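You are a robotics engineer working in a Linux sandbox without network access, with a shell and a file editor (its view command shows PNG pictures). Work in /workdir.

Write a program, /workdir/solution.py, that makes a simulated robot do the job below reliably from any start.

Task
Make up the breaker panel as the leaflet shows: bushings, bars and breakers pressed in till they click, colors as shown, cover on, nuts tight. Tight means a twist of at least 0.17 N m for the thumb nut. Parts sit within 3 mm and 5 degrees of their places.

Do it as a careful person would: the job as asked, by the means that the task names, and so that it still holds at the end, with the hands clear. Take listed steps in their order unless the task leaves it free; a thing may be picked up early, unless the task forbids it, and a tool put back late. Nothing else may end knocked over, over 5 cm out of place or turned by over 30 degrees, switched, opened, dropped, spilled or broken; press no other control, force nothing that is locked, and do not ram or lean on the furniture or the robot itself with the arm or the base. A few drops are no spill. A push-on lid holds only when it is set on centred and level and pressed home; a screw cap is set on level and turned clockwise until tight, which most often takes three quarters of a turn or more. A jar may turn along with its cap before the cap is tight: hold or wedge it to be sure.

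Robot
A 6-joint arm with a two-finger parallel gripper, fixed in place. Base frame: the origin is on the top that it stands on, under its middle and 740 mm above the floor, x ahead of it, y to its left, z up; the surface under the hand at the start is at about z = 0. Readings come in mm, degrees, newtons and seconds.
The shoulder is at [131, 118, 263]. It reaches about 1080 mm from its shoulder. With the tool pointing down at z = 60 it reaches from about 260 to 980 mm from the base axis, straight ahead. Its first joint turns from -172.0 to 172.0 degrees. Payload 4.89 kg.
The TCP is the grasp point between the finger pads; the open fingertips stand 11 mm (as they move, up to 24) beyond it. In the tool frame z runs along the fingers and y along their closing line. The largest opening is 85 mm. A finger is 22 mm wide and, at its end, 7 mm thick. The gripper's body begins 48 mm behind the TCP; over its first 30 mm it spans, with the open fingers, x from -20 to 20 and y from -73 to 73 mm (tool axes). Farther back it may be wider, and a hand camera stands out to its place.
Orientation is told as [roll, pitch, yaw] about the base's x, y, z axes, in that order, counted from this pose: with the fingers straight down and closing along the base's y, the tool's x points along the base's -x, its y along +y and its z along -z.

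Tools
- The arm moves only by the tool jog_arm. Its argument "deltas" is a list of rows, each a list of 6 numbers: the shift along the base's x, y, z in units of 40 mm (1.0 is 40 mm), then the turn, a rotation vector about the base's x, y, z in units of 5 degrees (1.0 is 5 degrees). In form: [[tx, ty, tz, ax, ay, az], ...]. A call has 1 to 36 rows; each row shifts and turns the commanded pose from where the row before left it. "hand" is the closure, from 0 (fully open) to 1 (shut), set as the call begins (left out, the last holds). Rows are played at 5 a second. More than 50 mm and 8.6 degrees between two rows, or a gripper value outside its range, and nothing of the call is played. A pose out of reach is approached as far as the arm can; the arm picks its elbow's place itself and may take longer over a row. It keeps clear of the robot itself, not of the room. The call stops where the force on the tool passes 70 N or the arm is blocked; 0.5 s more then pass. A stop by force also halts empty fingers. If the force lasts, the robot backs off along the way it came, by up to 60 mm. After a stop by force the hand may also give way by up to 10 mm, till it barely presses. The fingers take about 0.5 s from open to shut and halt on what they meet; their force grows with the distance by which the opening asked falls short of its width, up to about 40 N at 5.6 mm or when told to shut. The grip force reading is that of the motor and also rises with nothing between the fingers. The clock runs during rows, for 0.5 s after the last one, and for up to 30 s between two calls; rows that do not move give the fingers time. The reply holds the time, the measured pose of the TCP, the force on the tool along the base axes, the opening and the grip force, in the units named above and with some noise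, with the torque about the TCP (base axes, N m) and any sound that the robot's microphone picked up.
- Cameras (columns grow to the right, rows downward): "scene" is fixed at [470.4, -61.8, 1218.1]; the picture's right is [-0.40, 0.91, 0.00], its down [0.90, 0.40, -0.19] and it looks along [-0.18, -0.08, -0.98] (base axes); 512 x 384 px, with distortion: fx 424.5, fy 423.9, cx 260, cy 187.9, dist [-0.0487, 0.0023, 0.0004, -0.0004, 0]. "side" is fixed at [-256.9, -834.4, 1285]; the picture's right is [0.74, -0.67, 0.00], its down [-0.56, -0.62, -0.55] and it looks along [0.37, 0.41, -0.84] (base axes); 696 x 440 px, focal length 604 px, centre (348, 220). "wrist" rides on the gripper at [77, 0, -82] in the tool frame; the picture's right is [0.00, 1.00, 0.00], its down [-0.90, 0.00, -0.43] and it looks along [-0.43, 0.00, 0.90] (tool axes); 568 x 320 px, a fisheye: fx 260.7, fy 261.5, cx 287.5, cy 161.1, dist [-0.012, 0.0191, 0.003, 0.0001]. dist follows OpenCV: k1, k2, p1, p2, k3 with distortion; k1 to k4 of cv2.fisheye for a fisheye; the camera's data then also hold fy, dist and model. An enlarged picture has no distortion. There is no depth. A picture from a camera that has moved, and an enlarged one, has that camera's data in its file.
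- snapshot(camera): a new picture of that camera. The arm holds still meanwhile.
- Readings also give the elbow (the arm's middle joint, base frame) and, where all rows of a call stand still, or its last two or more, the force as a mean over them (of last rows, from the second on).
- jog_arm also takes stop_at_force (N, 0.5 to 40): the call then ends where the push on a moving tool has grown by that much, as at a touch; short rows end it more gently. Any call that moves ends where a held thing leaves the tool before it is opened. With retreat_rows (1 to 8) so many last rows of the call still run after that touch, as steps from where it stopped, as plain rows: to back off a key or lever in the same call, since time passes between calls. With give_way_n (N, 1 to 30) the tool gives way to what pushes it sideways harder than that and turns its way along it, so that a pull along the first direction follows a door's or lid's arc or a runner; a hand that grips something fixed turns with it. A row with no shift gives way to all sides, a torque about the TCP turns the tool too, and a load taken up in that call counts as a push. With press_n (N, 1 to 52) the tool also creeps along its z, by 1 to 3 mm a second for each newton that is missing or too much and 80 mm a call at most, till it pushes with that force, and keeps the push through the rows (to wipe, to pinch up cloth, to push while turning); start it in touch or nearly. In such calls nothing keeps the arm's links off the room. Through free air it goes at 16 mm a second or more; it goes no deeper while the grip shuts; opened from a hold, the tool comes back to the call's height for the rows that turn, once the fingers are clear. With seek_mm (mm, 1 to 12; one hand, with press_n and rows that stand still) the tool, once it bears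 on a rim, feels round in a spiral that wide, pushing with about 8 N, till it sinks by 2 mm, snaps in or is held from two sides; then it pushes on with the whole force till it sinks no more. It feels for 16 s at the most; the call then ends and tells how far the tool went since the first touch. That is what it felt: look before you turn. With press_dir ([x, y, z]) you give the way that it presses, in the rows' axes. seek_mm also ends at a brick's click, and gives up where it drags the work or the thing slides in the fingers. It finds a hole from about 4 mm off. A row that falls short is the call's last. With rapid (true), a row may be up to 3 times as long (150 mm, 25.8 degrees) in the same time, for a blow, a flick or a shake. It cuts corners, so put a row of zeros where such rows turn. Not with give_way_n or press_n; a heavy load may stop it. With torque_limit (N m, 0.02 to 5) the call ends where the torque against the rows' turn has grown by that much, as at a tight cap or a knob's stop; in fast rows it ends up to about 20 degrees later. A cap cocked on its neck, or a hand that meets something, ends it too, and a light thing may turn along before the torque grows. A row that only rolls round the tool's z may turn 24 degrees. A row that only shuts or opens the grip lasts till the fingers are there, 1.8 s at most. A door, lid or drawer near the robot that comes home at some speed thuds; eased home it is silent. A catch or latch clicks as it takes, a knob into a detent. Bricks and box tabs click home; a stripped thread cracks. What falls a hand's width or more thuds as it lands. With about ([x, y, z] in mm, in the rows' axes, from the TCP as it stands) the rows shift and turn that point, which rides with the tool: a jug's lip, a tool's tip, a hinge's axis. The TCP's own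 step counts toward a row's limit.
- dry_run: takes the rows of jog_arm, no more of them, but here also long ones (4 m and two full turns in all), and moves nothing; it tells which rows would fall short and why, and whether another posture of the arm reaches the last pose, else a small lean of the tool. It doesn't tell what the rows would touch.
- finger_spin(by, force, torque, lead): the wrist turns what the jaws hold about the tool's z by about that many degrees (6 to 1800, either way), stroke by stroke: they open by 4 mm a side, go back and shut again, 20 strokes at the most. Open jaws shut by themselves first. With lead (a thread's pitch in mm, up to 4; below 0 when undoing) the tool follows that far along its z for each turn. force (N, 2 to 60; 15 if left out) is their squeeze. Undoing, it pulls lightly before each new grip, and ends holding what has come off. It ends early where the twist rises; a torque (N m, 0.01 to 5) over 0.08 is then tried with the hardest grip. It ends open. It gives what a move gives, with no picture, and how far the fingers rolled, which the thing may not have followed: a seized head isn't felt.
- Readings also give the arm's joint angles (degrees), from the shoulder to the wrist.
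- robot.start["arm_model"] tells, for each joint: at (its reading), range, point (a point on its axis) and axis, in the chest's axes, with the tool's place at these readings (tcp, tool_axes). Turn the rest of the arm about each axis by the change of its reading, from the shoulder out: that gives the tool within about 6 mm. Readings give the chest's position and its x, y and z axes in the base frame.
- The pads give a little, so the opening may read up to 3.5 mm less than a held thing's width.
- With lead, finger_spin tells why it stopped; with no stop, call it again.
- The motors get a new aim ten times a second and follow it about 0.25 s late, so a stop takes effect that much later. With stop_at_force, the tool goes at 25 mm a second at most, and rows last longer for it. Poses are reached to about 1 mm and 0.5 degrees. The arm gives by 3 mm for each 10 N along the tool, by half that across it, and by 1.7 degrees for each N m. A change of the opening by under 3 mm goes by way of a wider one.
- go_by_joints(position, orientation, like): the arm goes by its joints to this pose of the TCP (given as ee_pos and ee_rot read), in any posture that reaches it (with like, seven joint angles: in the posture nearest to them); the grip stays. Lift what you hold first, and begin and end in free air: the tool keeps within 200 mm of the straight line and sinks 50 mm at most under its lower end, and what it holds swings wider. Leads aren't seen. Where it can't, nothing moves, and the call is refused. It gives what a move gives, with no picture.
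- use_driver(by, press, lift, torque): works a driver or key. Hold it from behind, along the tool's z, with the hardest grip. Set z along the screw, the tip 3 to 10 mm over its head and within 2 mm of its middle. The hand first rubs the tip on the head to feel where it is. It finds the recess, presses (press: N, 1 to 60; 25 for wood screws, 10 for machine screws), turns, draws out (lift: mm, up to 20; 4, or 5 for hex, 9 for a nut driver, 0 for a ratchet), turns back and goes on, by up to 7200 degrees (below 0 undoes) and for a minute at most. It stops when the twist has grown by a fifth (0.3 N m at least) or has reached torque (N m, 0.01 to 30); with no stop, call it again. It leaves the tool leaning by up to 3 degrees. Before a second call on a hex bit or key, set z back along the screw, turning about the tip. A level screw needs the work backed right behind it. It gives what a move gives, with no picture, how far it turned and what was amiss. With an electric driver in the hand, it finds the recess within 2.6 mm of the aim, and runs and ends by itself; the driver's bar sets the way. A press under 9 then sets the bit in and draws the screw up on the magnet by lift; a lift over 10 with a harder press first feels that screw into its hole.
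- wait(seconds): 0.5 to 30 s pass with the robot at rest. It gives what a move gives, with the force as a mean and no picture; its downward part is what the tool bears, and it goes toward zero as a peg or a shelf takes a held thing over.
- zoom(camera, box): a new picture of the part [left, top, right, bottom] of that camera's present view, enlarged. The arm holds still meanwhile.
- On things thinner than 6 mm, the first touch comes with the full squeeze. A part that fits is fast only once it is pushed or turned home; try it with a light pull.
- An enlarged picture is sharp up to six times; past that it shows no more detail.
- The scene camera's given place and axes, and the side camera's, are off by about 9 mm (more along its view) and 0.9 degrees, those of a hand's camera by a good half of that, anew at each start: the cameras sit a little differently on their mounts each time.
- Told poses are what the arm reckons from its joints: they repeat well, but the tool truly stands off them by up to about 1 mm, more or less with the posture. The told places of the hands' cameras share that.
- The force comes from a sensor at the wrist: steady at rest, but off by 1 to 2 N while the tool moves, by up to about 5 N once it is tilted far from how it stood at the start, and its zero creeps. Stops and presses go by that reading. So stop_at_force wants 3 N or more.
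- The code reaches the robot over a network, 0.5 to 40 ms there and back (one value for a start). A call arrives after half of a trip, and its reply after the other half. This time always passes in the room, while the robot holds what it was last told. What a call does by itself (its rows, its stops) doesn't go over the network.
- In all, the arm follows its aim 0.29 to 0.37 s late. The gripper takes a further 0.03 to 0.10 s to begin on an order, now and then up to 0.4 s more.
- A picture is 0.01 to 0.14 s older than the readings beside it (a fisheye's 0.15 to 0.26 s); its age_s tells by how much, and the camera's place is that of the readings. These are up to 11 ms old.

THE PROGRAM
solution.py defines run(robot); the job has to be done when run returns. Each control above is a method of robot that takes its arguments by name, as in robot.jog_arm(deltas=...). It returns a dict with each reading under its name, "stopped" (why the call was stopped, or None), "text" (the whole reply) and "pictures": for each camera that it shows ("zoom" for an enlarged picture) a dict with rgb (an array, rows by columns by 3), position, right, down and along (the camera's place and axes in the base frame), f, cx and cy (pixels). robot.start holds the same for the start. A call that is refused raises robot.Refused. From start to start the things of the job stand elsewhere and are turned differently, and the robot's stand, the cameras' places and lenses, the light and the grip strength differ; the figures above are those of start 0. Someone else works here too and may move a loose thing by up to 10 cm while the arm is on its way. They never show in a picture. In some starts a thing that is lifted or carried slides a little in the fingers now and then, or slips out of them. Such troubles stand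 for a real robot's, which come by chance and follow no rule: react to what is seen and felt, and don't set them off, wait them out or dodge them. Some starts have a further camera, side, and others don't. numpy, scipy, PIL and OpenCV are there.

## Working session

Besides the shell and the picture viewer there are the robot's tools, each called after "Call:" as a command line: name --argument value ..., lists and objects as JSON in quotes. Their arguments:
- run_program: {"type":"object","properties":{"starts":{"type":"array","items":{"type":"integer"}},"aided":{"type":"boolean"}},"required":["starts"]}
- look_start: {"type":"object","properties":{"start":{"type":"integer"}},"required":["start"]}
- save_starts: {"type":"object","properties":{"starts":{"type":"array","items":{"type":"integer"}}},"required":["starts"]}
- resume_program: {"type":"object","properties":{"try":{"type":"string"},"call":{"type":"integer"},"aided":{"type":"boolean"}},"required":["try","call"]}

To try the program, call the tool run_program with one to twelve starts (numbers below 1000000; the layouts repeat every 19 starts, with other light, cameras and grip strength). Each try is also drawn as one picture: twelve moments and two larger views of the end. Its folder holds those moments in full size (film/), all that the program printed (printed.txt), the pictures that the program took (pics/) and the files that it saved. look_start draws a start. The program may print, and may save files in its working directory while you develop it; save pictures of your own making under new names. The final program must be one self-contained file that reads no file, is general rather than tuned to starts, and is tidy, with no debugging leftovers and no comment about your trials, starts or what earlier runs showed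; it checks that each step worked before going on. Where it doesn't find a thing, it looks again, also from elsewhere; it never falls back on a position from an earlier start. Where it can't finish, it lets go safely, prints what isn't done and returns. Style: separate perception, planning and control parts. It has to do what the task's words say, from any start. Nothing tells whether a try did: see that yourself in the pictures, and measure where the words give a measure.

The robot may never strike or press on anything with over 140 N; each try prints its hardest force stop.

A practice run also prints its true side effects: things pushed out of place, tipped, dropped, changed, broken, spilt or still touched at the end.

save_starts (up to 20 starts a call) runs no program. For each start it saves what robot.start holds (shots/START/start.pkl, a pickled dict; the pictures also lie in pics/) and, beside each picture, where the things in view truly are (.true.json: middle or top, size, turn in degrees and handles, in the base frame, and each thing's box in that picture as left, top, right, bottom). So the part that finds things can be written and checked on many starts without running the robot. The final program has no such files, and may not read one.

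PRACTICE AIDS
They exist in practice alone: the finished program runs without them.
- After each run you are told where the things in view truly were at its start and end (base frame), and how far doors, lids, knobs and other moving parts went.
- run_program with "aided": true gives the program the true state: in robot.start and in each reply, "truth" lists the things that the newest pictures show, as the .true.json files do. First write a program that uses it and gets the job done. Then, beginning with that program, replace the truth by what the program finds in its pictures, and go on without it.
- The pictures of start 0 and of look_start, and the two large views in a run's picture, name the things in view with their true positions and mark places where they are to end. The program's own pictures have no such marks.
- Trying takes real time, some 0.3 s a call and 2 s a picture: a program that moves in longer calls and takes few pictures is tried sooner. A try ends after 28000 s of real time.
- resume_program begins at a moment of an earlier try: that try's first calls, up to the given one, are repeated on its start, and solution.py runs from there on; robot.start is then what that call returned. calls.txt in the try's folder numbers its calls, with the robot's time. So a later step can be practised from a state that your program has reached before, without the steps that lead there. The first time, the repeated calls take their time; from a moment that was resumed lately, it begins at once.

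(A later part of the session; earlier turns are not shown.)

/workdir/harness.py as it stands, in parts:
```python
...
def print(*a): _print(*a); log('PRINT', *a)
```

```bash
cd /workdir && cat src/e_control.py; sed -n 1,260p src/f_job.py
```

```text
# ======================================================================================
# Control
# ======================================================================================

class Trouble(Exception):
    """A move did not work out; it may be tried again."""


class Unreachable(Trouble):
    """The arm can't get to a pose."""


class Defeat(Exception):
    """The job can't be finished."""


STILL = [0.0] * 6
ROW_UNITS = np.array([40.0] * 3 + [5.0] * 3)


def rows_along(poses, pace):
    """Rows of at most `pace` mm along a chain of poses, with a gentle start and end."""
    lengths = [max(distance / pace, angle / 7.0, 1e-6) for distance, angle in map(apart, poses, poses[1:])]
    marks = np.r_[0, np.cumsum(lengths)]
    shares = np.ones(int(marks[-1]) + 2 if marks[-1] > 1 else 1)
    shares[[0, -1]] = 0.5
    stops = np.minimum(np.r_[0, np.cumsum(shares)] * marks[-1] / shares.sum(), marks[-1])
    chain = np.array(poses)
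    places = np.array([np.interp(stops, marks, column) for column in chain[:, :3, 3].T]).T
    turns = Slerp(marks, Rotation.from_matrix(chain[:, :3, :3]))(stops)
    return (np.c_[np.diff(places, axis=0), (turns[1:] * turns[:-1].inv()).as_rotvec(degrees=True)] / ROW_UNITS).tolist()


def closure(opening):
    return float(np.clip(1 - opening / 85.5, 0, 1))


class Arm:
    """The robot's controls, in terms of poses. It keeps the last reading and notes the sounds."""

    def __init__(self, robot):
        self.robot, self.reading, self.lens = robot, robot.start, Lens()
        self.fisheye = robot.start["pictures"]["wrist"]
        self.offsets, self.sounds = [], []
        self.load = None        # the part in the fingers, with its pose in the tool's frame
        self.load_width = 0.0

    @property
    def told_pose(self):
        return shift(*self.reading["ee_pos"]) @ turn("xyz", self.reading["ee_rot"]) @ TOOL_DOWN

    @property
    def offset(self):
        """By how much the camera's told places differ from the tool's; the pictures' frame is the one used."""
        return np.median(self.offsets, axis=0) if self.offsets else np.zeros(3)

    @property
    def pose(self):
        return shift(*self.offset) @ self.told_pose

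    @property
    def opening(self):
        return self.reading["grip_width"]

    @property
    def flipped(self):
        return self.reading["joint angles"][5] < 0

    def call(self, control, **arguments):
        try:
            self.reading = getattr(self.robot, control)(**arguments)
        except self.robot.Refused as refusal:
            raise Trouble(f"{control} was refused: {refusal}")
        self.sounds += [line for line in self.reading["text"].splitlines() if line.startswith("heard")]
        return self.reading["stopped"]

    def holds_load(self):
        return self.load is not None and self.opening > max(3.0, self.load_width - 4.0)

    def check_load(self):
        if self.load and not self.holds_load():
            raise Trouble(f"the {self.load.kind.name} slipped out of the fingers")

    def heard(self, *words):
        return any(word in sound for sound in self.sounds for word in words)

    def jog(self, rows, **options):
        """Play rows; returns why they were stopped, or None."""
        for start in range(0, len(rows), 36):
            stopped = self.call("jog_arm", deltas=rows[start:start + 36], **options)
            if stopped:
                return stopped
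        return None

    def follow(self, legs, pace=45.0, **options):
        """Pass through free air along legs of poses, and check the arrival."""
        rows, here = [], self.pose
        for leg in legs:
            if max(apart(here, leg[-1])) > 0.2:
                rows += rows_along([here, *leg], pace) + [STILL]
                here = leg[-1]
        stopped = self.jog(rows or [STILL], **options)
        self.check_load()
        distance, angle = apart(self.pose, here)
        if stopped:
            raise Trouble(f"the arm was stopped: {stopped}")
        if distance > 6 or angle > 3:
            raise Unreachable(f"the arm fell short by {distance:.0f} mm and {angle:.0f} degrees")

    def move(self, goal, pace=45.0, **options):
        self.follow([[goal]], pace, **options)

    def rise(self, height, pace=30.0):
        self.move(raised(self.pose, height), pace)

    def settle(self, goal, tolerance=0.4):
        """Trim away what the joints' friction leaves of a move."""
        for _ in range(4):
            error = difference(self.pose, goal)
            if np.hypot(*error[:2]) < tolerance and abs(error[2]) < 1 and np.abs(error[3:]).max() < 0.5:
                break
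            self.jog([(0.6 * error / ROW_UNITS).tolist()])

    def touch(self, goal, force, pace=4.0):
        """Move slowly toward a goal; true if something was touched on the way."""
        stopped = self.jog(rows_along([self.pose, goal], pace), stop_at_force=force)
        self.check_load()
        return bool(stopped)

    def press(self, force, seconds=1.0, **options):
        return self.jog([STILL] * round(5 * seconds), press_n=force, press_dir=[0, 0, -1], **options)

    def ease(self):
        """Take the push off what the hand presses on."""
        if self.reading["force"][2] > 3:
            self.jog(rows_along([self.pose, raised(self.pose, 0.3 * self.reading["force"][2])], 10))

    def set_opening(self, opening):
        self.jog([STILL] * 2, hand=closure(opening))

    def flip(self, goal, joints):
        self.call("go_by_joints", position=(goal[:3, 3] - self.offset).tolist(), like=np.insert(joints, 2, 0).tolist(),
                  orientation=Rotation.from_matrix((goal @ TOOL_DOWN)[:3, :3]).as_euler("xyz", degrees=True).tolist())

    def picture(self, target, radius):
        """An enlarged view of the things within a radius of a point, taken with the arm at rest."""
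        for _ in range(3):
            self.call("wait", seconds=0.5)
            local = apply(inverse(self.pose @ CAMERA_IN_TOOL), target)
            distance, size = np.linalg.norm(local), np.array(self.fisheye["rgb"].shape[1::-1])
            half = np.minimum(np.arctan(radius / distance) * self.fisheye["f"], size * [0.37, 0.5])
            middle = unit(local[:2]) * np.arccos(local[2] / distance) * self.fisheye["f"] + [self.fisheye["cx"], self.fisheye["cy"]]
            middle = np.clip(middle, half, size - half)
            reply = self.robot.zoom(camera="wrist", box=[int(edge) for edge in np.r_[middle - half, middle + half]])
            view = View(reply["pictures"]["zoom"], self.lens, distance)
            drift = difference(self.told_pose @ CAMERA_IN_TOOL, view.told)
            self.offsets.append(drift[:3])
            if np.linalg.norm(drift[:3] - self.offset) < 0.7 and np.linalg.norm(drift[3:]) < 0.25:
                break
        view.screen([(gripper_shape(self.opening), self.pose), (PEDESTAL, np.eye(4))])
        return view


# ======================================================================================
# The job
# ======================================================================================

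SURVEY_STATIONS = [(340, -75), (590, -80), (590, -56), (340, -33), (590, -32), (590, -8), (590, 16), (360, 35)]
CALIBRATION_STATIONS = [(-70, 250, -90, 25), (70, 250, -90, 25), (70, 260, 0, 0), (-70, 260, 0, 15),
                        (-40, 270, 70, 25), (-20, 370, -45, 0)]
SEARCH_STATIONS = [(0, 3), (-70, 28), (70, 28), (0, -20)]
CLOSE_STATIONS = [(-50, 22), (50, 22), (0, -12)]
SEARCH_REACH, MOVES_PER_STEP = 150.0, 24


class Rover:
    """Takes the hand and its camera about the scene, and picks things up and puts them down."""

    def __init__(self, arm, scene):
        self.arm, self.scene = arm, scene

    def space(self, opening=0.0):
        return Space(self.scene.things(), max(self.arm.opening, opening), self.arm.load)

    def travel(self, goal, flipped=False, opening=None):
        arm, scene = self.arm, self.scene
        if flipped != arm.flipped:
            self.travel(hub(scene, arm.flipped), arm.flipped)
            arm.flip(hub(scene, flipped), joints_for(hub(scene, flipped), flipped))
        space = self.space(opening or 0)
        legs = plan_route(scene, space, arm.pose, goal, flipped)
        if legs is None and space.gap(arm.pose, flipped) < 15:
            roomier = plan_retreat(self.space(), arm.pose, flipped)
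            if roomier is not None and not arm.touch(roomier, 10):
                legs = plan_route(scene, space, arm.pose, goal, flipped)
        if legs is None:
            raise Unreachable("no clear way for the arm")
        arm.follow(legs, 32.0 if arm.load else 45.0, **({} if opening is None else {"hand": closure(opening)}))

    def look(self, target, radius, distance, azimuth, slant):
        """A view of a point from the wished station, or from the nearest one that the arm can get to."""
        for station in itertools.islice(plan_stations(self.scene, target, distance, azimuth, slant), 10):
            try:
                self.travel(station, False, 85)
            except Unreachable:
                continue
            return self.arm.picture(target, radius)
        raise Trouble("no station to look from")

    def lower(self, tool):
        """Come down to a pose, minding what is in the way."""
        arm = self.arm
        over = backed(tool, min(40, arm.pose[2, 3] - tool[2, 3]))
        arm.move(raised(over, arm.pose[2, 3] - over[2, 3]))
        if any(arm.touch(pose, 7) for pose in ([over] if abs(tool[2, 1]) > 0.05 else []) + [tool]):
            raise Trouble("the hand met something on its way down")
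        arm.settle(tool)

    def grasp(self, transfer):
        """Close the fingers on a part from over it."""
        arm, part, pinch = self.arm, transfer.part, transfer.pinch
        self.lower(transfer.tool)
        arm.set_opening(0)
        if part.kind.family == "bar" and pinch.width == part.kind.grip_width and self.scene.stands(part) and arm.opening > 6:
            arm.set_opening(pinch.width + 3.5)
            arm.touch(raised(transfer.tool, -6), 4, pace=1.5)
            arm.set_opening(0)
        if not max(4, pinch.width - 4.5) < arm.opening < pinch.opening - 6:
            raise Trouble(f"the fingers missed the {part.kind.name}")
        held = inverse(arm.pose) @ transfer.tool @ inverse(pinch.hold)
        held[1, 3] -= apply(held, pinch.hold[:3, 3])[1]
        arm.load, arm.load_width = Part(part.kind, held), min(arm.opening, pinch.width)

    def carry(self, tool):
        """Lift the load clear and bring it over a pose of the tool."""
        arm, space = self.arm, self.space()
        start, lifted = arm.pose, backed(arm.pose, 30)
        clear = drawn_clear(lifted, space.hand)
        if arm.touch(lifted, 20):
            arm.touch(start, 25)
            self.let_go(min(85, arm.opening + 8))
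            raise Trouble("it is caught on something")
        if apart(lifted, clear)[0] > 1:
            arm.move(clear, 15)
        self.travel(space.lifted(tool, CARRY_HEIGHT), arm.flipped)

    def let_go(self, opening):
        arm = self.arm
        arm.ease()
        arm.load = None
        arm.set_opening(opening)
        way = [backed(arm.pose, 30)] if abs(arm.pose[2, 1]) > 0.05 else []
        if any(arm.touch(pose, 12) for pose in way) or arm.touch(self.space().lifted(raised(arm.pose, 20), 105), 12):
            raise Trouble("the hand caught on something on its way up")

    def set_down(self, tool):
        """Put the load on the table, feeling for it."""
        arm = self.arm
        self.carry(tool)
        arm.settle(raised(tool, arm.pose[2, 3] - tool[2, 3]))
        lowest = self.scene.table[2, 3] + 0.5 - apply(tool, hand_points(round(arm.opening)))[:, 2].min()
        if not arm.touch(raised(tool, 14), 6):
            arm.touch(raised(tool, max(lowest, -25)), 4, pace=1.2)
        self.let_go(min(85, arm.opening + 14))

    def drag(self, tool, way, flipped):
        """Draw a part along under the shut fingers."""
        arm = self.arm
        self.travel(raised(tool, HOVER), flipped, 0)
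        if arm.touch(raised(tool, -25), 4):
            arm.jog(rows_along([arm.pose, shift(*way) @ arm.pose], 3), press_n=6, press_dir=[0, 0, -1], give_way_n=12)
        self.let_go(0)


class Scout:
    """Finds out what stands where."""

    def __init__(self, rover):
        self.rover, self.scene, self.lens = rover, rover.scene, rover.arm.lens

    def survey(self, round_):
        stations = [(radius + 35 * round_, azimuth + 9 * round_ * (-1) ** round_) for radius, azimuth in SURVEY_STATIONS]
        return [self.rover.look(apply(shift(*SHOULDER[:2]) @ turn("z", azimuth), [radius, 0, 0]), 260, 520, azimuth, 3)
                for radius, azimuth in stations]

    def find_fixtures(self):
        """Find the panel and the leaflet roughly; returns the views of the table."""
        for round_ in range(3):
            views = self.survey(round_)
            self.lens.balance(views)
            panel_score, panel = find_panel(views)
            leaflet_score, leaflet = find_leaflet(views, panel)
            if panel_score > 0.6 and leaflet_score > 0.25:
                self.scene.panel, self.scene.leaflet = panel, leaflet
                return views
        raise Trouble("the panel or the leaflet can't be found")

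    def calibrate_on_panel(self):
        scene, views = self.scene, []
        for round_ in range(3):
            views += [self.rover.look(apply(scene.panel, [-10, y, DECK_Z]), 130, distance + 20 * round_,
                                      heading(scene.panel) + azimuth + 12 * round_, slant)
                      for y, distance, azimuth, slant in CALIBRATION_STATIONS]
            panel = calibrate(views, self.lens, scene.panel)
            if panel is not None:
                scene.panel = panel
                return
            self.lens.mount = np.eye(4)
        raise Trouble("the views of the panel don't agree")

    def read_order(self, views):
        """The breakers that the leaflet shows, from slot 1 on."""
        scene = self.scene
        score, leaflet = find_leaflet(views, scene.panel)
        scene.leaflet = leaflet if score > 0.25 else scene.leaflet
        for distance, around, slant in ((280, 0, 35), (320, 20, 42), (320, -20, 28), (380, 0, 45)):
            view = self.rover.look(apply(scene.leaflet, LEAFLET_VIEW_MIDDLE), 85, distance, heading(scene.leaflet) + around, slant)
            reading = read_leaflet(view, scene.leaflet)
            if reading is not None:
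                scene.leaflet, order = reading
                return order
        raise Trouble("the leaflet can't be read")

    def take_stock(self, views, wanted):
        scene = self.scene
        for view in views:
            view.screen(scene.fixtures())
        scene.loose = find_parts(views, wanted, scene.table, scene.panel[:3, 3], 620)
        corners = [apply(part.pose, part.kind.corners) for part in scene.loose] + [apply(scene.panel, PANEL.corners())]
        scene.ground = ConvexHull(np.vstack(corners)[:, :2]).equations

    def inspect(self, part):
        """Look at a standing part from where the hand is, and make sure that it lies about where it was thought to."""
        view = self.rover.arm.picture(part.middle, part.kind.radius + 30)
        seen = refit(view, part.kind, part.pose)
        if seen.score < 0.6:
            seen = max([seen] + find_parts([view], [part.kind], self.scene.table, part.middle, 25), key=lambda one: one.score)
        if seen.score < 0.45:
            self.scene.loose.remove(part)
            raise Trouble(f"the {part.kind.name} is no longer where it was")
        spin = wrap(heading(seen.pose) - heading(part.pose))
        spin = (spin + part.kind.period / 2) % part.kind.period - part.kind.period / 2 if part.kind.period else 0
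        before, part.pose = part.pose, shift(*seen.pose[:3, 3]) @ turn("z", heading(part.pose) + spin)
        if apart(before, part.pose)[0] > 12 or abs(spin) > 10:
            raise Trouble(f"the {part.kind.name} has been moved")

    def look_in_hand(self, guess):
        """The load's pose in the tool's frame, as the camera sees it; None if it isn't seen near the guess."""
        arm, kind = self.rover.arm, self.rover.arm.load.kind
        middle = apply(arm.pose @ guess, [kind.grip_offset, 0, kind.bounds[1, 2] / 2])
        view = arm.picture(middle, min(kind.radius, 100 if kind is COVER else 60) + 18)
        arm.check_load()
        return find_in_hand(view, kind, arm.pose, guess)

    def views_of(self, middle, radius, distance, stations):
        views = [self.rover.look(middle, radius, distance, bearing(middle) + around, slant) for around, slant in stations]
        for view in views:
            view.screen(self.scene.fixtures() + [(part.kind.shape, part.pose) for part in self.scene.fitted])
        return views

    def still_there(self, views, part):
        view = clearest(views, part.middle)
        if not self.scene.stands(part):
            seen = refit_freely(views, part.kind, part.pose)
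            return seen.score > 0.5 and np.all(seen.off(part.pose) < (2.5, 2.5, 5))
        return view.sees(apply(part.pose, part.kind.corners)).mean() < 0.7 or refit(view, part.kind, part.pose).score > 0.45

    def look_closely(self, part, views, guesses):
        """A part that was made out roughly in some views, as closer ones show it."""
        scene = self.scene
        scene.loose.append(part)
        try:
            close = self.views_of(part.middle, part.kind.size + 40, 230, CLOSE_STATIONS)
        finally:
            scene.loose.remove(part)
        for view in close:
            view.screen([(other.kind.shape, other.pose) for other in scene.loose])
        return find_tumbled(close + views[:1], part.kind, np.r_[part.middle[:2], scene.table[2, 3]], 36, [part.pose, *guesses])

    def search_around(self, middle, steps, least):
        """Check the parts near a point, and look there for those that the steps need and that are not accounted for."""
        scene = self.scene
        views = self.views_of(middle, SEARCH_REACH + 40, 340, SEARCH_STATIONS)
        scene.loose = [part for part in scene.loose
                       if np.hypot(*(part.middle - middle)[:2]) > SEARCH_REACH or self.still_there(views, part)]
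        for view in views:
            view.screen([(part.kind.shape, part.pose) for part in scene.loose])
        for kind in missing(scene, steps):
            seats = [scene.panel @ step.place for step in steps[:1] if step.kind is kind]
            standing = [part.pose for part in find_parts(views[:1], [kind], scene.table, middle, SEARCH_REACH, scene.loose)]
            part = find_tumbled(views, kind, np.r_[middle[:2], scene.table[2, 3]], SEARCH_REACH, standing + seats)
            if part.score > 0.24 and not (part.score > 0.6 and scene.stands(levelled(part, scene.table))):
                part = self.look_closely(part, views, seats)
            if part.score > least:
                scene.loose.append(levelled(part, scene.table))
                for view in views:
                    view.screen([(kind.shape, part.pose)])

    def account_for(self, steps, lead):
        """Search till every part that some steps need is known; a second round looks from elsewhere and asks less."""
        for least, aside in ((0.5, [0, 0, 0]), (0.38, [55, -45, 0])):
            for middle in plan_search(self.scene, lead):
                if not missing(self.scene, steps):
                    return
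                try:
                    self.search_around(middle + aside, steps, least)
                except Trouble as trouble:
                    print(f"searching: {trouble}")
        if missing(self.scene, steps):
            raise Defeat(f"the {missing(self.scene, steps)[0].name} can't be found")


def missing(scene, steps):
    return list((Counter(step.kind for step in steps) - Counter(part.kind for part in scene.loose)).elements())


class Fitter:
    """Puts the held part into its place, each family in its own way. `tool` is the pose that has it seated."""

    def __init__(self, rover):
        self.rover, self.arm, self.scene = rover, rover.arm, rover.scene
```

```bash
cd /workdir && sed -n 261,530p src/f_job.py; cat e10.py; cat ed.py; cat dev.py
```

```text
    def height_over(self, tool):
        return self.arm.pose[2, 3] - tool[2, 3]

    def click_in(self, tool):
        """Press what is under the hand home, and make sure that it clicks."""
        arm = self.arm
        arm.touch(raised(tool, -5), 12, pace=2.5)
        for seek in (2.5, 4.0):
            if not arm.heard("snap"):
                arm.press(18, **({"seek_mm": seek} if self.height_over(tool) > 2.5 else {}))
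                arm.check_load()
        if not arm.heard("snap"):
            if self.height_over(tool) < 3:
                arm.load = None
            raise Trouble("it didn't click")

    def press_home(self, tool, flipped):
        """With the shut fingers, press down a part that has fallen into its seat; it may have clicked as it fell."""
        self.rover.travel(raised(tool, HOVER), flipped, 0)
        self.rover.lower(raised(tool, 17))
        self.arm.touch(raised(tool, -4), 10, pace=2.0)
        self.arm.press(24)
        self.arm.ease()
        if abs(self.height_over(tool)) > 2.5:
            raise Trouble("it doesn't go home")
        self.rover.let_go(0)

    def fit_bushing(self, step, tool):
        self.rover.lower(raised(tool, 11))
        self.click_in(tool)
        self.rover.let_go(step.kind.grip_width + 7)

    def fit_bar(self, step, tool):
        """The wall keeps the holding hand from going all the way down: it leans, lets the bar drop in and then presses on it."""
        arm, goal = self.arm, self.scene.panel @ step.place
        tool = goal @ turn("y", BAR_ROLL) @ inverse(goal) @ tool
        self.rover.lower(raised(tool, 12))
        arm.touch(raised(tool, 5), 4, pace=1.5)
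        arm.load = None
        arm.set_opening(step.kind.grip_width + 4.5)
        tool[:3, 3] = apply(goal, step.kind.press_point) - fingertip_reach(0) * tool[:3, 2]
        arm.move(backed(tool, 14), 10)
        arm.set_opening(0)
        if not arm.heard("snap"):
            self.click_in(tool)
        self.rover.let_go(7)

    def fit_breaker(self, step, tool):
        """It comes down a little aside, to clear its neighbour."""
        self.rover.lower(raised(shift(*self.scene.panel[:3, 1] * -2) @ tool, 24))
        self.arm.move(raised(tool, 22), 3)
        self.arm.settle(raised(tool, 22))
        self.click_in(tool)
        self.rover.let_go(step.kind.grip_width + 10)

    def slip_over_studs(self, tool, slack, force):
        """Lower what is held till it is within some slack of its place, feeling round for the studs if it stops short."""
        self.rover.lower(raised(tool, 21))
        self.arm.touch(raised(tool, -3), force, pace=2.0)
        for seek in (3.0, 6.0):
            if self.height_over(tool) > slack:
                self.arm.press(force, seek_mm=seek)
                self.arm.check_load()
        if self.height_over(tool) > slack:
            raise Trouble("it doesn't go onto the stud")

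    def fit_cover(self, step, tool):
        self.slip_over_studs(tool, 3.5, 13)
        self.rover.let_go(step.kind.grip_width + 7)

    def fit_nut(self, step, tool):
        self.slip_over_studs(tool, 8.5, 5)
        self.rover.let_go(step.kind.grip_width + 7)
        self.tighten(step)

    def nut_height(self, seat):
        height = nut_height(self.arm.picture(apply(seat, [0, 0, 10]), 28), seat)
        if height is None:
            raise Trouble("the nut isn't on its stud")
        return height

    def tighten(self, step):
        """Run a nut down in light strokes that keep clear of the toggles, and then twist it tight."""
        arm, seat = self.arm, self.scene.panel @ step.place
        start, flipped = plan_strokes(self.scene, step, arm.flipped)
        self.rover.travel(raised(start, 30), flipped, 30)
        self.rover.lower(start)
        for _ in range(4):
            height = self.nut_height(seat)
            if height < 0.6:
                break
            for _ in range(int(360 * (height - 0.2) / STROKE)):
                arm.jog([STILL] * 2 + [[0, 0, 0, 0, 0, -STROKE / 20]] * 4, hand=closure(NUT.grip_width - 2))
                back = difference(arm.pose, start) / ROW_UNITS * [0.2, 0.2, 0.2, 0, 0, 0.25]
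                arm.jog([STILL] * 2 + [back.tolist()] * 4, hand=closure(29.5))
        for torque in [0.27] * 6 + [0.22] * 3:
            arm.move(start)
            arm.call("finger_spin", by=STROKE - 5, lead=1.0, torque=torque)
            if "rose to the torque" in arm.reading["text"]:
                break
        else:
            raise Trouble("the nut doesn't get tight")
        arm.move(start)
        if self.nut_height(seat) > 1.5:
            raise Trouble("the nut is tight but not down on the cover")
        arm.rise(30)


class Job:
    """The steps in their order, each tried again from what is seen if it goes wrong."""

    def __init__(self, robot):
        self.arm, self.scene, self.steps = Arm(robot), Scene(), []
        self.rover = Rover(self.arm, self.scene)
        self.scout, self.fitter = Scout(self.rover), Fitter(self.rover)
        self.lead = None        # where a part was last known to be

    @property
    def open_steps(self):
        return [step for step in self.steps if not step.done]

    def prepare(self):
        self.arm.move(raised(self.arm.pose, max(0, 400 - self.arm.pose[2, 3])))
        views = self.scout.find_fixtures()
        self.scout.calibrate_on_panel()
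        self.steps = list_steps(self.scout.read_order(views))
        self.scout.take_stock(views, [step.kind for step in self.steps])
        self.lead = apply(self.scene.panel, [0, -300, 0])

    def pick(self, transfer):
        """Take hold of a part. Unless that works out, it has to be looked for anew."""
        scene, part = self.scene, transfer.part
        self.lead = part.middle
        scene.failed.append(transfer.tool)
        self.rover.travel(transfer.hover(scene), transfer.flipped, transfer.pinch.opening)
        if scene.stands(part):
            self.scout.inspect(part)
        scene.loose.remove(part)
        self.rover.grasp(transfer)

    def mark_done(self, step):
        self.scene.fitted.append(Part(step.kind, self.scene.panel @ step.place))
        self.scene.failed.clear()
        step.done = True

    def fit(self, step, transfer):
        """Take a part, bring it to its place and fit it, allowing for what it slides in the fingers on the way."""
        arm, goal = self.arm, self.scene.panel @ step.place
        self.pick(transfer)
        held = arm.load.pose
        first, noticeable = self.scout.look_in_hand(held), (1.0, 1.5)
        if first is None:
            first, noticeable = held, (3.0, 3.0)
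        elif np.any(np.greater(apart(held, first), (5.5, 6))):
            held = first
        self.rover.carry(tool_for(goal, held, step.kind, transfer.place))
        second = self.scout.look_in_hand(first)
        if second is None:
            raise Trouble("it sits askew in the fingers")
        if np.any(np.greater(apart(first, second), noticeable)):
            held = second @ inverse(first) @ held
        arm.load.pose = held
        arm.sounds.clear()
        getattr(self.fitter, "fit_" + step.kind.family)(step, tool_for(goal, held, step.kind, transfer.place))
        self.mark_done(step)

    def finish_in_place(self, step, part):
        """Finish a step whose part lies in its seat already; false if it isn't there or can't be dealt with so."""
        scene, family = self.scene, step.kind.family
        if np.any(part.off(scene.panel @ step.place) > (2.2, {"cover": 2, "nut": 9.5}.get(family, 13), 1 if family == "cover" else 5)):
            return False
        press = None if family in ("cover", "nut") else plan_press(scene, step, part)
        if press is None and family not in ("cover", "nut"):
            return False
        scene.loose.remove(part)
        self.lead = part.middle
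        if press:
            scene.failed.append(press[0])
            self.fitter.press_home(*press)
        elif family == "nut":
            self.fitter.tighten(step)
        self.mark_done(step)
        return True

    def relocate(self, parts, step):
        """Lay one of some parts on a free spot; if none can be pinched, draw one to where there is more room."""
        scene = self.scene
        for part in parts:
            transfer = plan_relocation(scene, part, step)
            if transfer:
                self.pick(transfer)
                self.rover.set_down(transfer.place)
                self.lead = apply(transfer.place @ inverse(transfer.pinch.hold), part.kind.bounds.mean(0))
                return
        drag = plan_drag(scene, parts[0])
        if drag:
            scene.failed.append(drag[0])
            scene.loose.remove(parts[0])
            self.lead = parts[0].middle
            self.rover.drag(*drag)
        elif scene.failed:
            scene.failed.clear()
        else:
            raise Defeat(f"the {parts[0].kind.name} can't be got hold of")

    def advance(self, step):
        """Make one move toward a step. A part that has tumbled comes first: it is fitted from where it lies, or righted."""
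        scene = self.scene
        self.scout.account_for(self.open_steps, self.lead)
        parts = [part for part in scene.loose if not scene.stands(part)][:1] or [part for part in scene.loose if part.kind is step.kind]
        if parts[0].kind is not step.kind:
            return self.relocate(parts, next(later for later in self.open_steps if later.kind is parts[0].kind))
        if self.finish_in_place(step, parts[0]):
            return None
        handy = scene.stands(parts[0]) or (tilt(parts[0].pose) < 20 and step.kind.family != "bar")
        transfer = plan_fit(scene, step, parts) if handy else None
        return self.fit(step, transfer) if transfer else self.relocate(parts, step)

    def free_hand(self):
        """Put down what is still held, and get the hand up into the clear."""
        arm = self.arm
        self.lead = apply(arm.pose, [0, 0, 20])
        place = plan_return(self.scene, arm.load, arm.pose, arm.opening, arm.flipped) if arm.holds_load() else None
        if place is None:
            self.rover.let_go(min(85, arm.opening + 6))
        else:
            self.rover.set_down(place)
            self.lead = apply(place, [0, 0, 20])

    def attempt(self, move, *arguments):
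        """Make a move; true if it worked out. If not, the hand is freed for the next one."""
        for action in [functools.partial(move, *arguments)] + [self.free_hand] * 3:
            try:
                action()
                return action != self.free_hand
            except Trouble as trouble:
                print(f"{', '.join(map(str, arguments)) or 'on the way'}: {trouble}")
        return False

    def complete(self, step):
        for _ in range(MOVES_PER_STEP):
            self.attempt(self.advance, step)
            if step.done:
                return
        raise Defeat(f"the {step} doesn't work out")

    def withdraw(self):
        if self.scene.panel is not None:
            self.rover.travel(hub(self.scene, self.arm.flipped), self.arm.flipped)

    def carry_out(self):
        if not any(self.attempt(self.prepare) for _ in range(3)):
            raise Defeat("the panel and its leaflet can't be made out")
        for step in self.steps:
            self.complete(step)


def run(robot):
    job = Job(robot)
    try:
        job.carry_out()
    except Defeat as defeat:
        print(f"stopped: {defeat}")
    job.attempt(job.withdraw)
    undone = "; ".join(map(str, job.open_steps)) if job.steps else "everything"
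    print(f"Not done: {undone}" if undone else "The panel is made up.")
import re
IDX = int((re.findall(r'start(\d+)', os.getcwd()) or [0])[0]); RNG = np.random.default_rng(IDX); CUR = {}
_follow = Arm.follow
def follow(self, legs, pace=45.0, **o):
    if self.load and pace == 32.0 and CUR.pop('drop', False):
        rows, here = [], self.pose
        for leg in legs:
            if max(apart(here, leg[-1])) > 0.2: rows += rows_along([here, *leg], pace) + [STILL]; here = leg[-1]
        k = int(len(rows) * RNG.uniform(0.35, 1.0)); self.jog(rows[:k]); self.check_load(); log('INDUCED')
        self.jog((rows[k:] + [STILL] * 2)[:2], hand=closure(self.opening + 6)); self.set_opening(0); raise Trouble('(dropped)')
    return _follow(self, legs, pace, **o)
Arm.follow = follow
_advance = Job.advance
def advance(self, step):
    CUR['n'] = CUR.get('n', 0) + 1; save(self, f"a{CUR['n']}"); return _advance(self, step)
Job.advance = advance
_complete = Job.complete
def complete(self, step):
    i = self.steps.index(step); log('STEP', i, step)
    if SKIP and not SKIP[IDX % len(SKIP)][0] <= i < SKIP[IDX % len(SKIP)][1]:
        step.done = True; return
    CUR['drop'] = RNG.random() < PDROP * (0.5 if i < 5 and not SKIP else 1)
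    _complete(self, step)
Job.complete = complete
_init = Job.__init__
def init(self, robot):
    _init(self, Spy(robot))
    if STATE: restore(self, STATE); self.prepare = lambda: None; self.scene.failed = STATE['failed']
Job.__init__ = init
_print0 = _print
def _print(*a):
    CUR['p'] = CUR.get('p', 0) + 1
    if CUR['p'] <= 3 or not re.search('slipped|dropped|fingers missed', a[0]) and CUR.setdefault('q', []).append(1) is None and len(CUR['q']) < 7 or a[0].startswith(('Not', 'The', 'stop', 'EXC')): _print0(*[str(x)[:150] for x in a])
SKIP, PDROP = [(4, 6), (6, 8), (8, 10)], 1.0
def sub(p,*pairs):
    s=open(p).read()
    for a,b in zip(pairs[::2],pairs[1::2]):
        assert a in s,(p,a); s=s.replace(a,b)
    open(p,'w').write(s)
def between(p,a,b,new):
    s=open(p).read(); i=s.index(a); j=s.index(b,i) if b else len(s); open(p,'w').write(s[:i]+new+s[j:])
A,B,C,D,E,F=('/workdir/src/'+n+'.py' for n in ('a_geometry','b_models','c_perception','d_planning','e_control','f_job'))
import glob,pickle,time,sys
for f in sorted(glob.glob('/workdir/src/[a-g]_*.py')): exec(compile(open(f).read(),f,'exec'))
from mont import mont
from off import L
np.set_printoptions(suppress=True,linewidth=170,precision=2)
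def toolpose(r): return shift(*r['ee_pos'])@turn('xyz',r['ee_rot'])@TOOL_DOWN
def view(run,name,lens,dist):
    p=L(run,name); return View(p,lens,dist,[(gripper_shape(p['last']['grip_width']),toolpose(p['last'])),(PEDESTAL,np.eye(4))])
def draw(v,items,im=None):
    im=(np.clip(v.rgb/v.lens.white*170,0,255)*(.6+.4*(v.weights()>0)[...,None])).astype('u1').copy() if im is None else im
    for sh,pose in items:
        for u in v.project(visible_outline(v,sh,pose)[0]): cv2.circle(im,(int(u[0]*16),int(u[1]*16)),14,(0,255,0),-1,cv2.LINE_AA,4)
    return im
def fmt(p): return f'{p[:3,3].round(2)} {heading(p):.2f}'
ALLK = {k.name: k for k in [COVER, NUT, FEEDER_BUSHING, CABLE_BUSHING, NEUTRAL_BAR, GROUND_BAR, *BREAKERS.values()]}
def state(run,name):
    d=pickle.load(open(glob.glob(f'/workdir/runs/{run}*/state_{name}.pkl')[0],'rb')); d['lens']=Lens(d['mount'],d['white']); d['off']=np.median(d['offsets'],0); return d
def zview(run,n,d,point=None,dist=None):
    p=L(run,f'z{n:04d}'); T=shift(*d['off'])@toolpose(p['last'])
    v=View(p,d['lens'],dist or np.linalg.norm(np.array(p['position'])-(apply(T,point) if point is not None else 0)),[(gripper_shape(p['last']['grip_width']),T),(PEDESTAL,np.eye(4))]); return v,T
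```

```bash
cd /workdir && ls runs/026_start38 | head -30; ls runs/026_start38/pics | tail -20; cat harness.py; grep -a "^   [A-Z]\|PRINT\|SAVED" runs/026_start38/log.txt | head -40; ls shots | head -30; cat shots/0/pics/*scene.true.json | head -c 1500
```

```text
calls.txt
film
film.png
fish.pkl
log.txt
pics
printed.txt
solution.py
state_a1.pkl
state_a2.pkl
state_a3.pkl
z0004.pkl
z0007.pkl
z0010.pkl
z0013.pkl
z0016.pkl
z0019.pkl
z0022.pkl
z0025.pkl
z0028.pkl
z0030.pkl
z0032.pkl
z0035.pkl
z0037.pkl
z0039.pkl
z0042.pkl
z0045.pkl
z0047.pkl
z0049.pkl
z0052.pkl
257_zoom.json
257_zoom.png
261_zoom.json
261_zoom.png
263_zoom.json
263_zoom.png
265_zoom.json
265_zoom.png
268_zoom.json
268_zoom.png
270_zoom.json
270_zoom.png
272_zoom.json
272_zoom.png
275_zoom.json
275_zoom.png
277_zoom.json
277_zoom.png
279_zoom.json
279_zoom.png


# ---------------------------------------------------------------- dev harness
import pickle, time, os, sys, traceback
np.set_printoptions(suppress=True, linewidth=200, precision=2)
LOG = open('log.txt', 'w')
def log(*a): LOG.write(' '.join(map(str, a)) + '\n'); LOG.flush()
def fmt(p): return f'{p[:3,3].round(2)} {Rotation.from_matrix(p[:3,:3]).as_euler("xyz",degrees=True).round(1)}'
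class Spy:
    def __init__(s, r):
        s.r = r; s.start = r.start; s.Refused = r.Refused; s.n = STATE['call'] if STATE else 0; s.t0 = time.time()
        if STATE:
            s.start = dict(r.wait(seconds=0.5)); s.n += 1
            s.start['pictures'] = {'wrist': dict(pickle.loads(FISH), rgb=np.zeros((320, 568, 3)))}
        s.last = s.start
    def __getattr__(s, name):
        def f(**k):
            s.n += 1
            who = '<'.join(fr.name for fr in traceback.extract_stack()[::-1][1:7] if fr.name not in ('call', 'jog', 'follow', 'run', '<module>', '<listcomp>'))
            try: r = getattr(s.r, name)(**k)
            except Exception as e: log(s.n, name, 'REFUSED', e); raise
            if r.get('truth'): s.last_truth = r['truth']['things'] if isinstance(r['truth'], dict) else r['truth']
            if name in ('zoom', 'snapshot'):
                if 'wrist' in s.start.get('pictures', {}) and not os.path.exists('fish.pkl'): pickle.dump({a: b for a, b in s.start['pictures']['wrist'].items() if a != 'rgb'}, open('fish.pkl', 'wb'))
                d = dict(r); d['last'] = {a: b for a, b in s.last.items() if a != 'pictures'}; d['who'] = who
                pickle.dump(d, open(f'z{s.n:04d}.pkl', 'wb')); log(s.n, name, who, k.get('box'))
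            elif name != 'dry_run':
                s.last = r
                o = {a: (len(b) if a == 'deltas' else round(b, 2) if isinstance(b, float) else b) for a, b in k.items() if a not in ('press_dir', 'like', 'position', 'orientation')}
                x = [l for l in r['text'].split('\n') if not l.startswith(('joint', 'elbow', 'chest', 'ee_', 'time', 'force:', 'ft_', 'grip', 'mean force'))]
                log(s.n, name[:3], who[:44], str(o).replace("'", ''), f"t{r['time']:.0f}", r['ee_pos'], r['ee_rot'], 'F', r.get('mean force', r['force']), 'M', r['ft_torque'], 'w', r['grip_width'], ' | '.join(x))
            return r
        return f
ALLK = {k.name: k for k in [COVER, NUT, FEEDER_BUSHING, CABLE_BUSHING, NEUTRAL_BAR, GROUND_BAR, *BREAKERS.values()]}
def save(job, name, **more):
    sc = job.scene; pl = lambda ps: [(p.kind.name, p.pose, p.score) for p in ps]
    d = dict(mount=job.arm.lens.mount, white=job.arm.lens.white, offsets=job.arm.offsets, panel=sc.panel, leaflet=sc.leaflet, ground=sc.ground,
             order=[s.kind.name for s in job.steps if s.kind.slots], done=[s.done for s in job.steps], call=job.arm.robot.n,
             loose=pl(sc.loose), fitted=pl(sc.fitted), lead=job.lead, failed=sc.failed, load=job.arm.load and pl([job.arm.load]), load_width=job.arm.load_width, **more)
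    pickle.dump(d, open(f'state_{name}.pkl', 'wb')); log('SAVED', name, 'at call', d['call'], 'real', round(time.time() - job.arm.robot.t0))
def restore(job, d):
    sc = job.scene; lp = lambda ps: [Part(ALLK[n], p, s) for n, p, s in ps]
    job.arm.lens.mount, job.arm.lens.white, job.arm.offsets, sc.panel, sc.leaflet, sc.ground, job.lead = (d[k] for k in ('mount', 'white', 'offsets', 'panel', 'leaflet', 'ground', 'lead'))
    job.steps = list_steps([ALLK[n] for n in d['order']])
    for s, x in zip(job.steps, d['done']): s.done = x
    sc.loose, sc.fitted = lp(d['loose']), lp(d['fitted']); job.arm.load = d['load'] and lp(d['load'])[0]; job.arm.load_width = d['load_width']
def spy_on(owner, name, show):
    old = getattr(owner, name) if owner else globals()[name]
    def new(*a, **k):
        t = time.process_time(); r = old(*a, **k); log('  ', name.upper(), show(r, *a), f'{time.process_time() - t:.1f}s'); return r
    setattr(owner, name, new) if owner else globals().__setitem__(name, new)
def fpart(p): return p and f'{p.kind.name} {p.middle.round(1)} up {p.pose[2, :3].round(2)} h {heading(p.pose):.0f} s {p.score:.2f}'
spy_on(None, 'find_in_hand', lambda r, v, kind, tool, held: (kind.name, None if r is None else difference(held, r).round(1).tolist()))
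spy_on(None, 'nut_height', lambda r, *a: r)
spy_on(None, 'find_panel', lambda r, *a: round(r[0], 2))
spy_on(None, 'find_leaflet', lambda r, *a: round(r[0], 2))
spy_on(None, 'find_parts', lambda r, *a: [fpart(p) for p in r] if len(r) < 5 else (len(r), sorted(round(p.score, 2) for p in r)[:4]))
spy_on(None, 'plan_relocation', lambda r, sc, part, st: (fpart(part), r and (r.pinch.width, r.flipped, fmt(r.tool @ TOOL_DOWN), fmt(r.place @ TOOL_DOWN), (r.place @ inverse(r.pinch.hold))[2, :3].round(2))))
spy_on(None, 'find_tumbled', lambda r, v, k, m, reach, *a: (reach, m.round(), fpart(r)))
spy_on(None, 'plan_drag', lambda r, *a: r and (fmt(r[0] @ TOOL_DOWN), r[1]))
spy_on(None, 'plan_press', lambda r, *a: r and fmt(r[0] @ TOOL_DOWN))
spy_on(None, 'plan_retreat', lambda r, *a: r is not None and fmt(r @ TOOL_DOWN))
spy_on(Scout, 'inspect', lambda r, s, p: fpart(p))
_print = print
def print(*a): _print(*a); log('PRINT', *a)
   FIND_PANEL 0.96 1.9s
   FIND_LEAFLET 0.56 0.8s
   FIND_LEAFLET 0.81 0.6s
   FIND_PARTS (19, [0.74, 0.76, 0.78, 0.79]) 12.9s
SAVED a1 at call 66 real 149
   INSPECT red breaker [ 536.8 -539.9   37.6] up [0. 0. 1.] h 34 s 0.89 0.3s
   FIND_IN_HAND ('red breaker', [-0.7, -0.1, 0.8, -0.1, -0.1, -0.0]) 0.1s
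PRINT red breaker in slot 3: (dropped)
SAVED a2 at call 90 real 205
   FIND_PARTS [] 0.6s
   FIND_TUMBLED (150.0, array([ 419., -353.,    1.]), 'red breaker [ 281.9 -284.7   49. ] up [ 0.57  0.4  -0.72] h -72 s 0.24') 13.6s
   FIND_TUMBLED (36, array([ 282., -285.,    1.]), 'red breaker [ 284.5 -270.8   55.3] up [ 0.51 -0.4  -0.76] h 75 s 0.30') 18.8s
   FIND_PARTS [] 0.6s
   FIND_TUMBLED (150.0, array([ 400., -300.,    1.]), 'red breaker [ 288.5 -210.4   42.4] up [-0.21 -0.57 -0.79] h 102 s 0.23') 14.1s
   FIND_PARTS [] 0.6s
   FIND_TUMBLED (150.0, array([ 294., -274.,    1.]), 'red breaker [ 278.3 -131.7   44.2] up [ 0.01 -0.38 -0.92] h 90 s 0.36') 18.1s
   FIND_TUMBLED (36, array([ 278., -132.,    1.]), 'red breaker [ 273.9 -127.1   43.8] up [-0.44 -0.27 -0.86] h 98 s 0.30') 19.1s
   FIND_PARTS [] 0.5s
   FIND_TUMBLED (150.0, array([ 400., -500.,    1.]), 'red breaker [ 491.1 -392.8   69.3] up [-0.67  0.13 -0.74] h -152 s 0.34') 22.4s
   FIND_TUMBLED (36, array([ 491., -393.,    1.]), 'red breaker [ 517.9 -376.3   34.1] up [-0.65  0.   -0.76] h -152 s 0.61') 22.9s
   PLAN_RELOCATION ('red breaker [ 517.9 -376.3   34.1] up [-0.65  0.   -0.76] h -152 s 0.61', None) 23.5s
   PLAN_DRAG None 0.2s
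SAVED a3 at call 249 real 781
   PLAN_RELOCATION ('red breaker [ 517.9 -376.3   34.1] up [-0.65  0.   -0.76] h -152 s 0.61', None) 21.1s
   PLAN_DRAG None 0.2s
PRINT stopped: the red breaker can't be got hold of
PRINT Not done: red breaker in slot 3; yellow breaker in slot 5; blue breaker in slot 6; white breaker in slot 7; yellow breaker in slot 8; green breaker in slot 9; blue breaker in slot 10; yellow breaker in slot 11; cover on the studs; thumb nut on the left stud; thumb nut on the right stud
0
1
10
11
12
13
14
15
16
17
18
2
3
4
5
6
7
8
9
{"time_s": 0.0, "things": [{"name": "panel cover", "centre": [243.0, 210.0, 12.0], "size": [334.0, 214.0, 23.0], "yaw": -86.0, "tilt": 0, "foot_top_z": [0.0, 23.0], "box": [314, 189, 446, 298]}, {"name": "feeder bushing", "centre": [527.0, 199.0, 11.0], "size": [34.0, 34.0, 22.0], "yaw": -98.0, "tilt": 0, "foot_top_z": [0.0, 22.0], "box": [335, 329, 348, 342]}, {"name": "cable bushing", "centre": [398.0, 165.0, 11.0], "size": [28.0, 28.0, 22.0], "yaw": -105.0, "tilt": 0, "foot_top_z": [0.0, 22.0], "box": [342, 282, 352, 292]}, {"name": "cable bushing", "centre": [395.0, 221.0, 11.0], "size": [28.0, 28.0, 22.0], "yaw": -85.0, "tilt": 0, "foot_top_z": [0.0, 22.0], "box": [361, 288, 372, 299]}, {"name": "cable bushing", "centre": [456.0, 119.0, 11.0], "size": [28.0, 28.0, 22.0], "yaw": -109.0, "tilt": 0, "foot_top_z": [0.0, 22.0], "box": [319, 294, 329, 305]}, {"name": "cable bushing", "centre": [395.0, 66.0, 11.0], "size": [28.0, 28.0, 22.0], "yaw": -109.0, "tilt": 0, "foot_top_z": [0.0, 22.0], "box": [310, 266, 320, 276]}, {"name": "neutral bar", "centre": [111.0, -336.0, 11.0], "size": [110.0, 16.0, 22.0], "yaw": -63.0, "tilt": 0, "foot_top_z": [0.0, 22.0], "box": [208, 125, 245, 134]}, {"name": "ground bar", "centre": [116.0, -581.0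, 11.0], "size": [110.0, 16.0, 22.0], "yaw": -126.0, "tilt": 0, "foot_top_z": [0.0, 22.0], "box": [143, 85, 164, 117]}, {"name": "main breaker", "centre": [422.0, -430.0, 37.0], "size": [50.0, 76.0, 74.0], "yaw": -90.0, "tilt": 0, "foot_top_z": [0
```

```bash
cd /workdir && python - <<'E'
import json,glob
for s in (0,1,2,3):
    for f in glob.glob(f'shots/{s}/pics/*.true.json'):
        for t in json.load(open(f))['things']:
            if 'leaf' in t['name'] or 'stand' in t['name']: print(s,f[-20:],t)
print(sorted({t['name'] for f in glob.glob('shots/*/pics/*.true.json') for t in json.load(open(f))['things']}))
E
tail -c 2500 runs/026_start38/printed.txt; ls runs/026_start38/film
```

```text
['blue breaker', 'cable bushing', 'feeder bushing', 'green breaker', 'ground bar', 'main breaker', 'neutral bar', 'panel cover', 'red breaker', 'white breaker', 'yellow breaker']
red breaker in slot 3: (dropped)
stopped: the red breaker can't be got hold of
Not done: red breaker in slot 3; yellow breaker in slot 5; blue breaker in slot 6; white breaker in slot 7; yellow breaker in slot 8; green breaker in
00_0s.png
01_19s.png
02_43s.png
03_61s.png
04_91s.png
05_114s.png
06_127s.png
07_163s.png
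08_213s.png
09_285s.png
10_342s.png
11_422s.png
```

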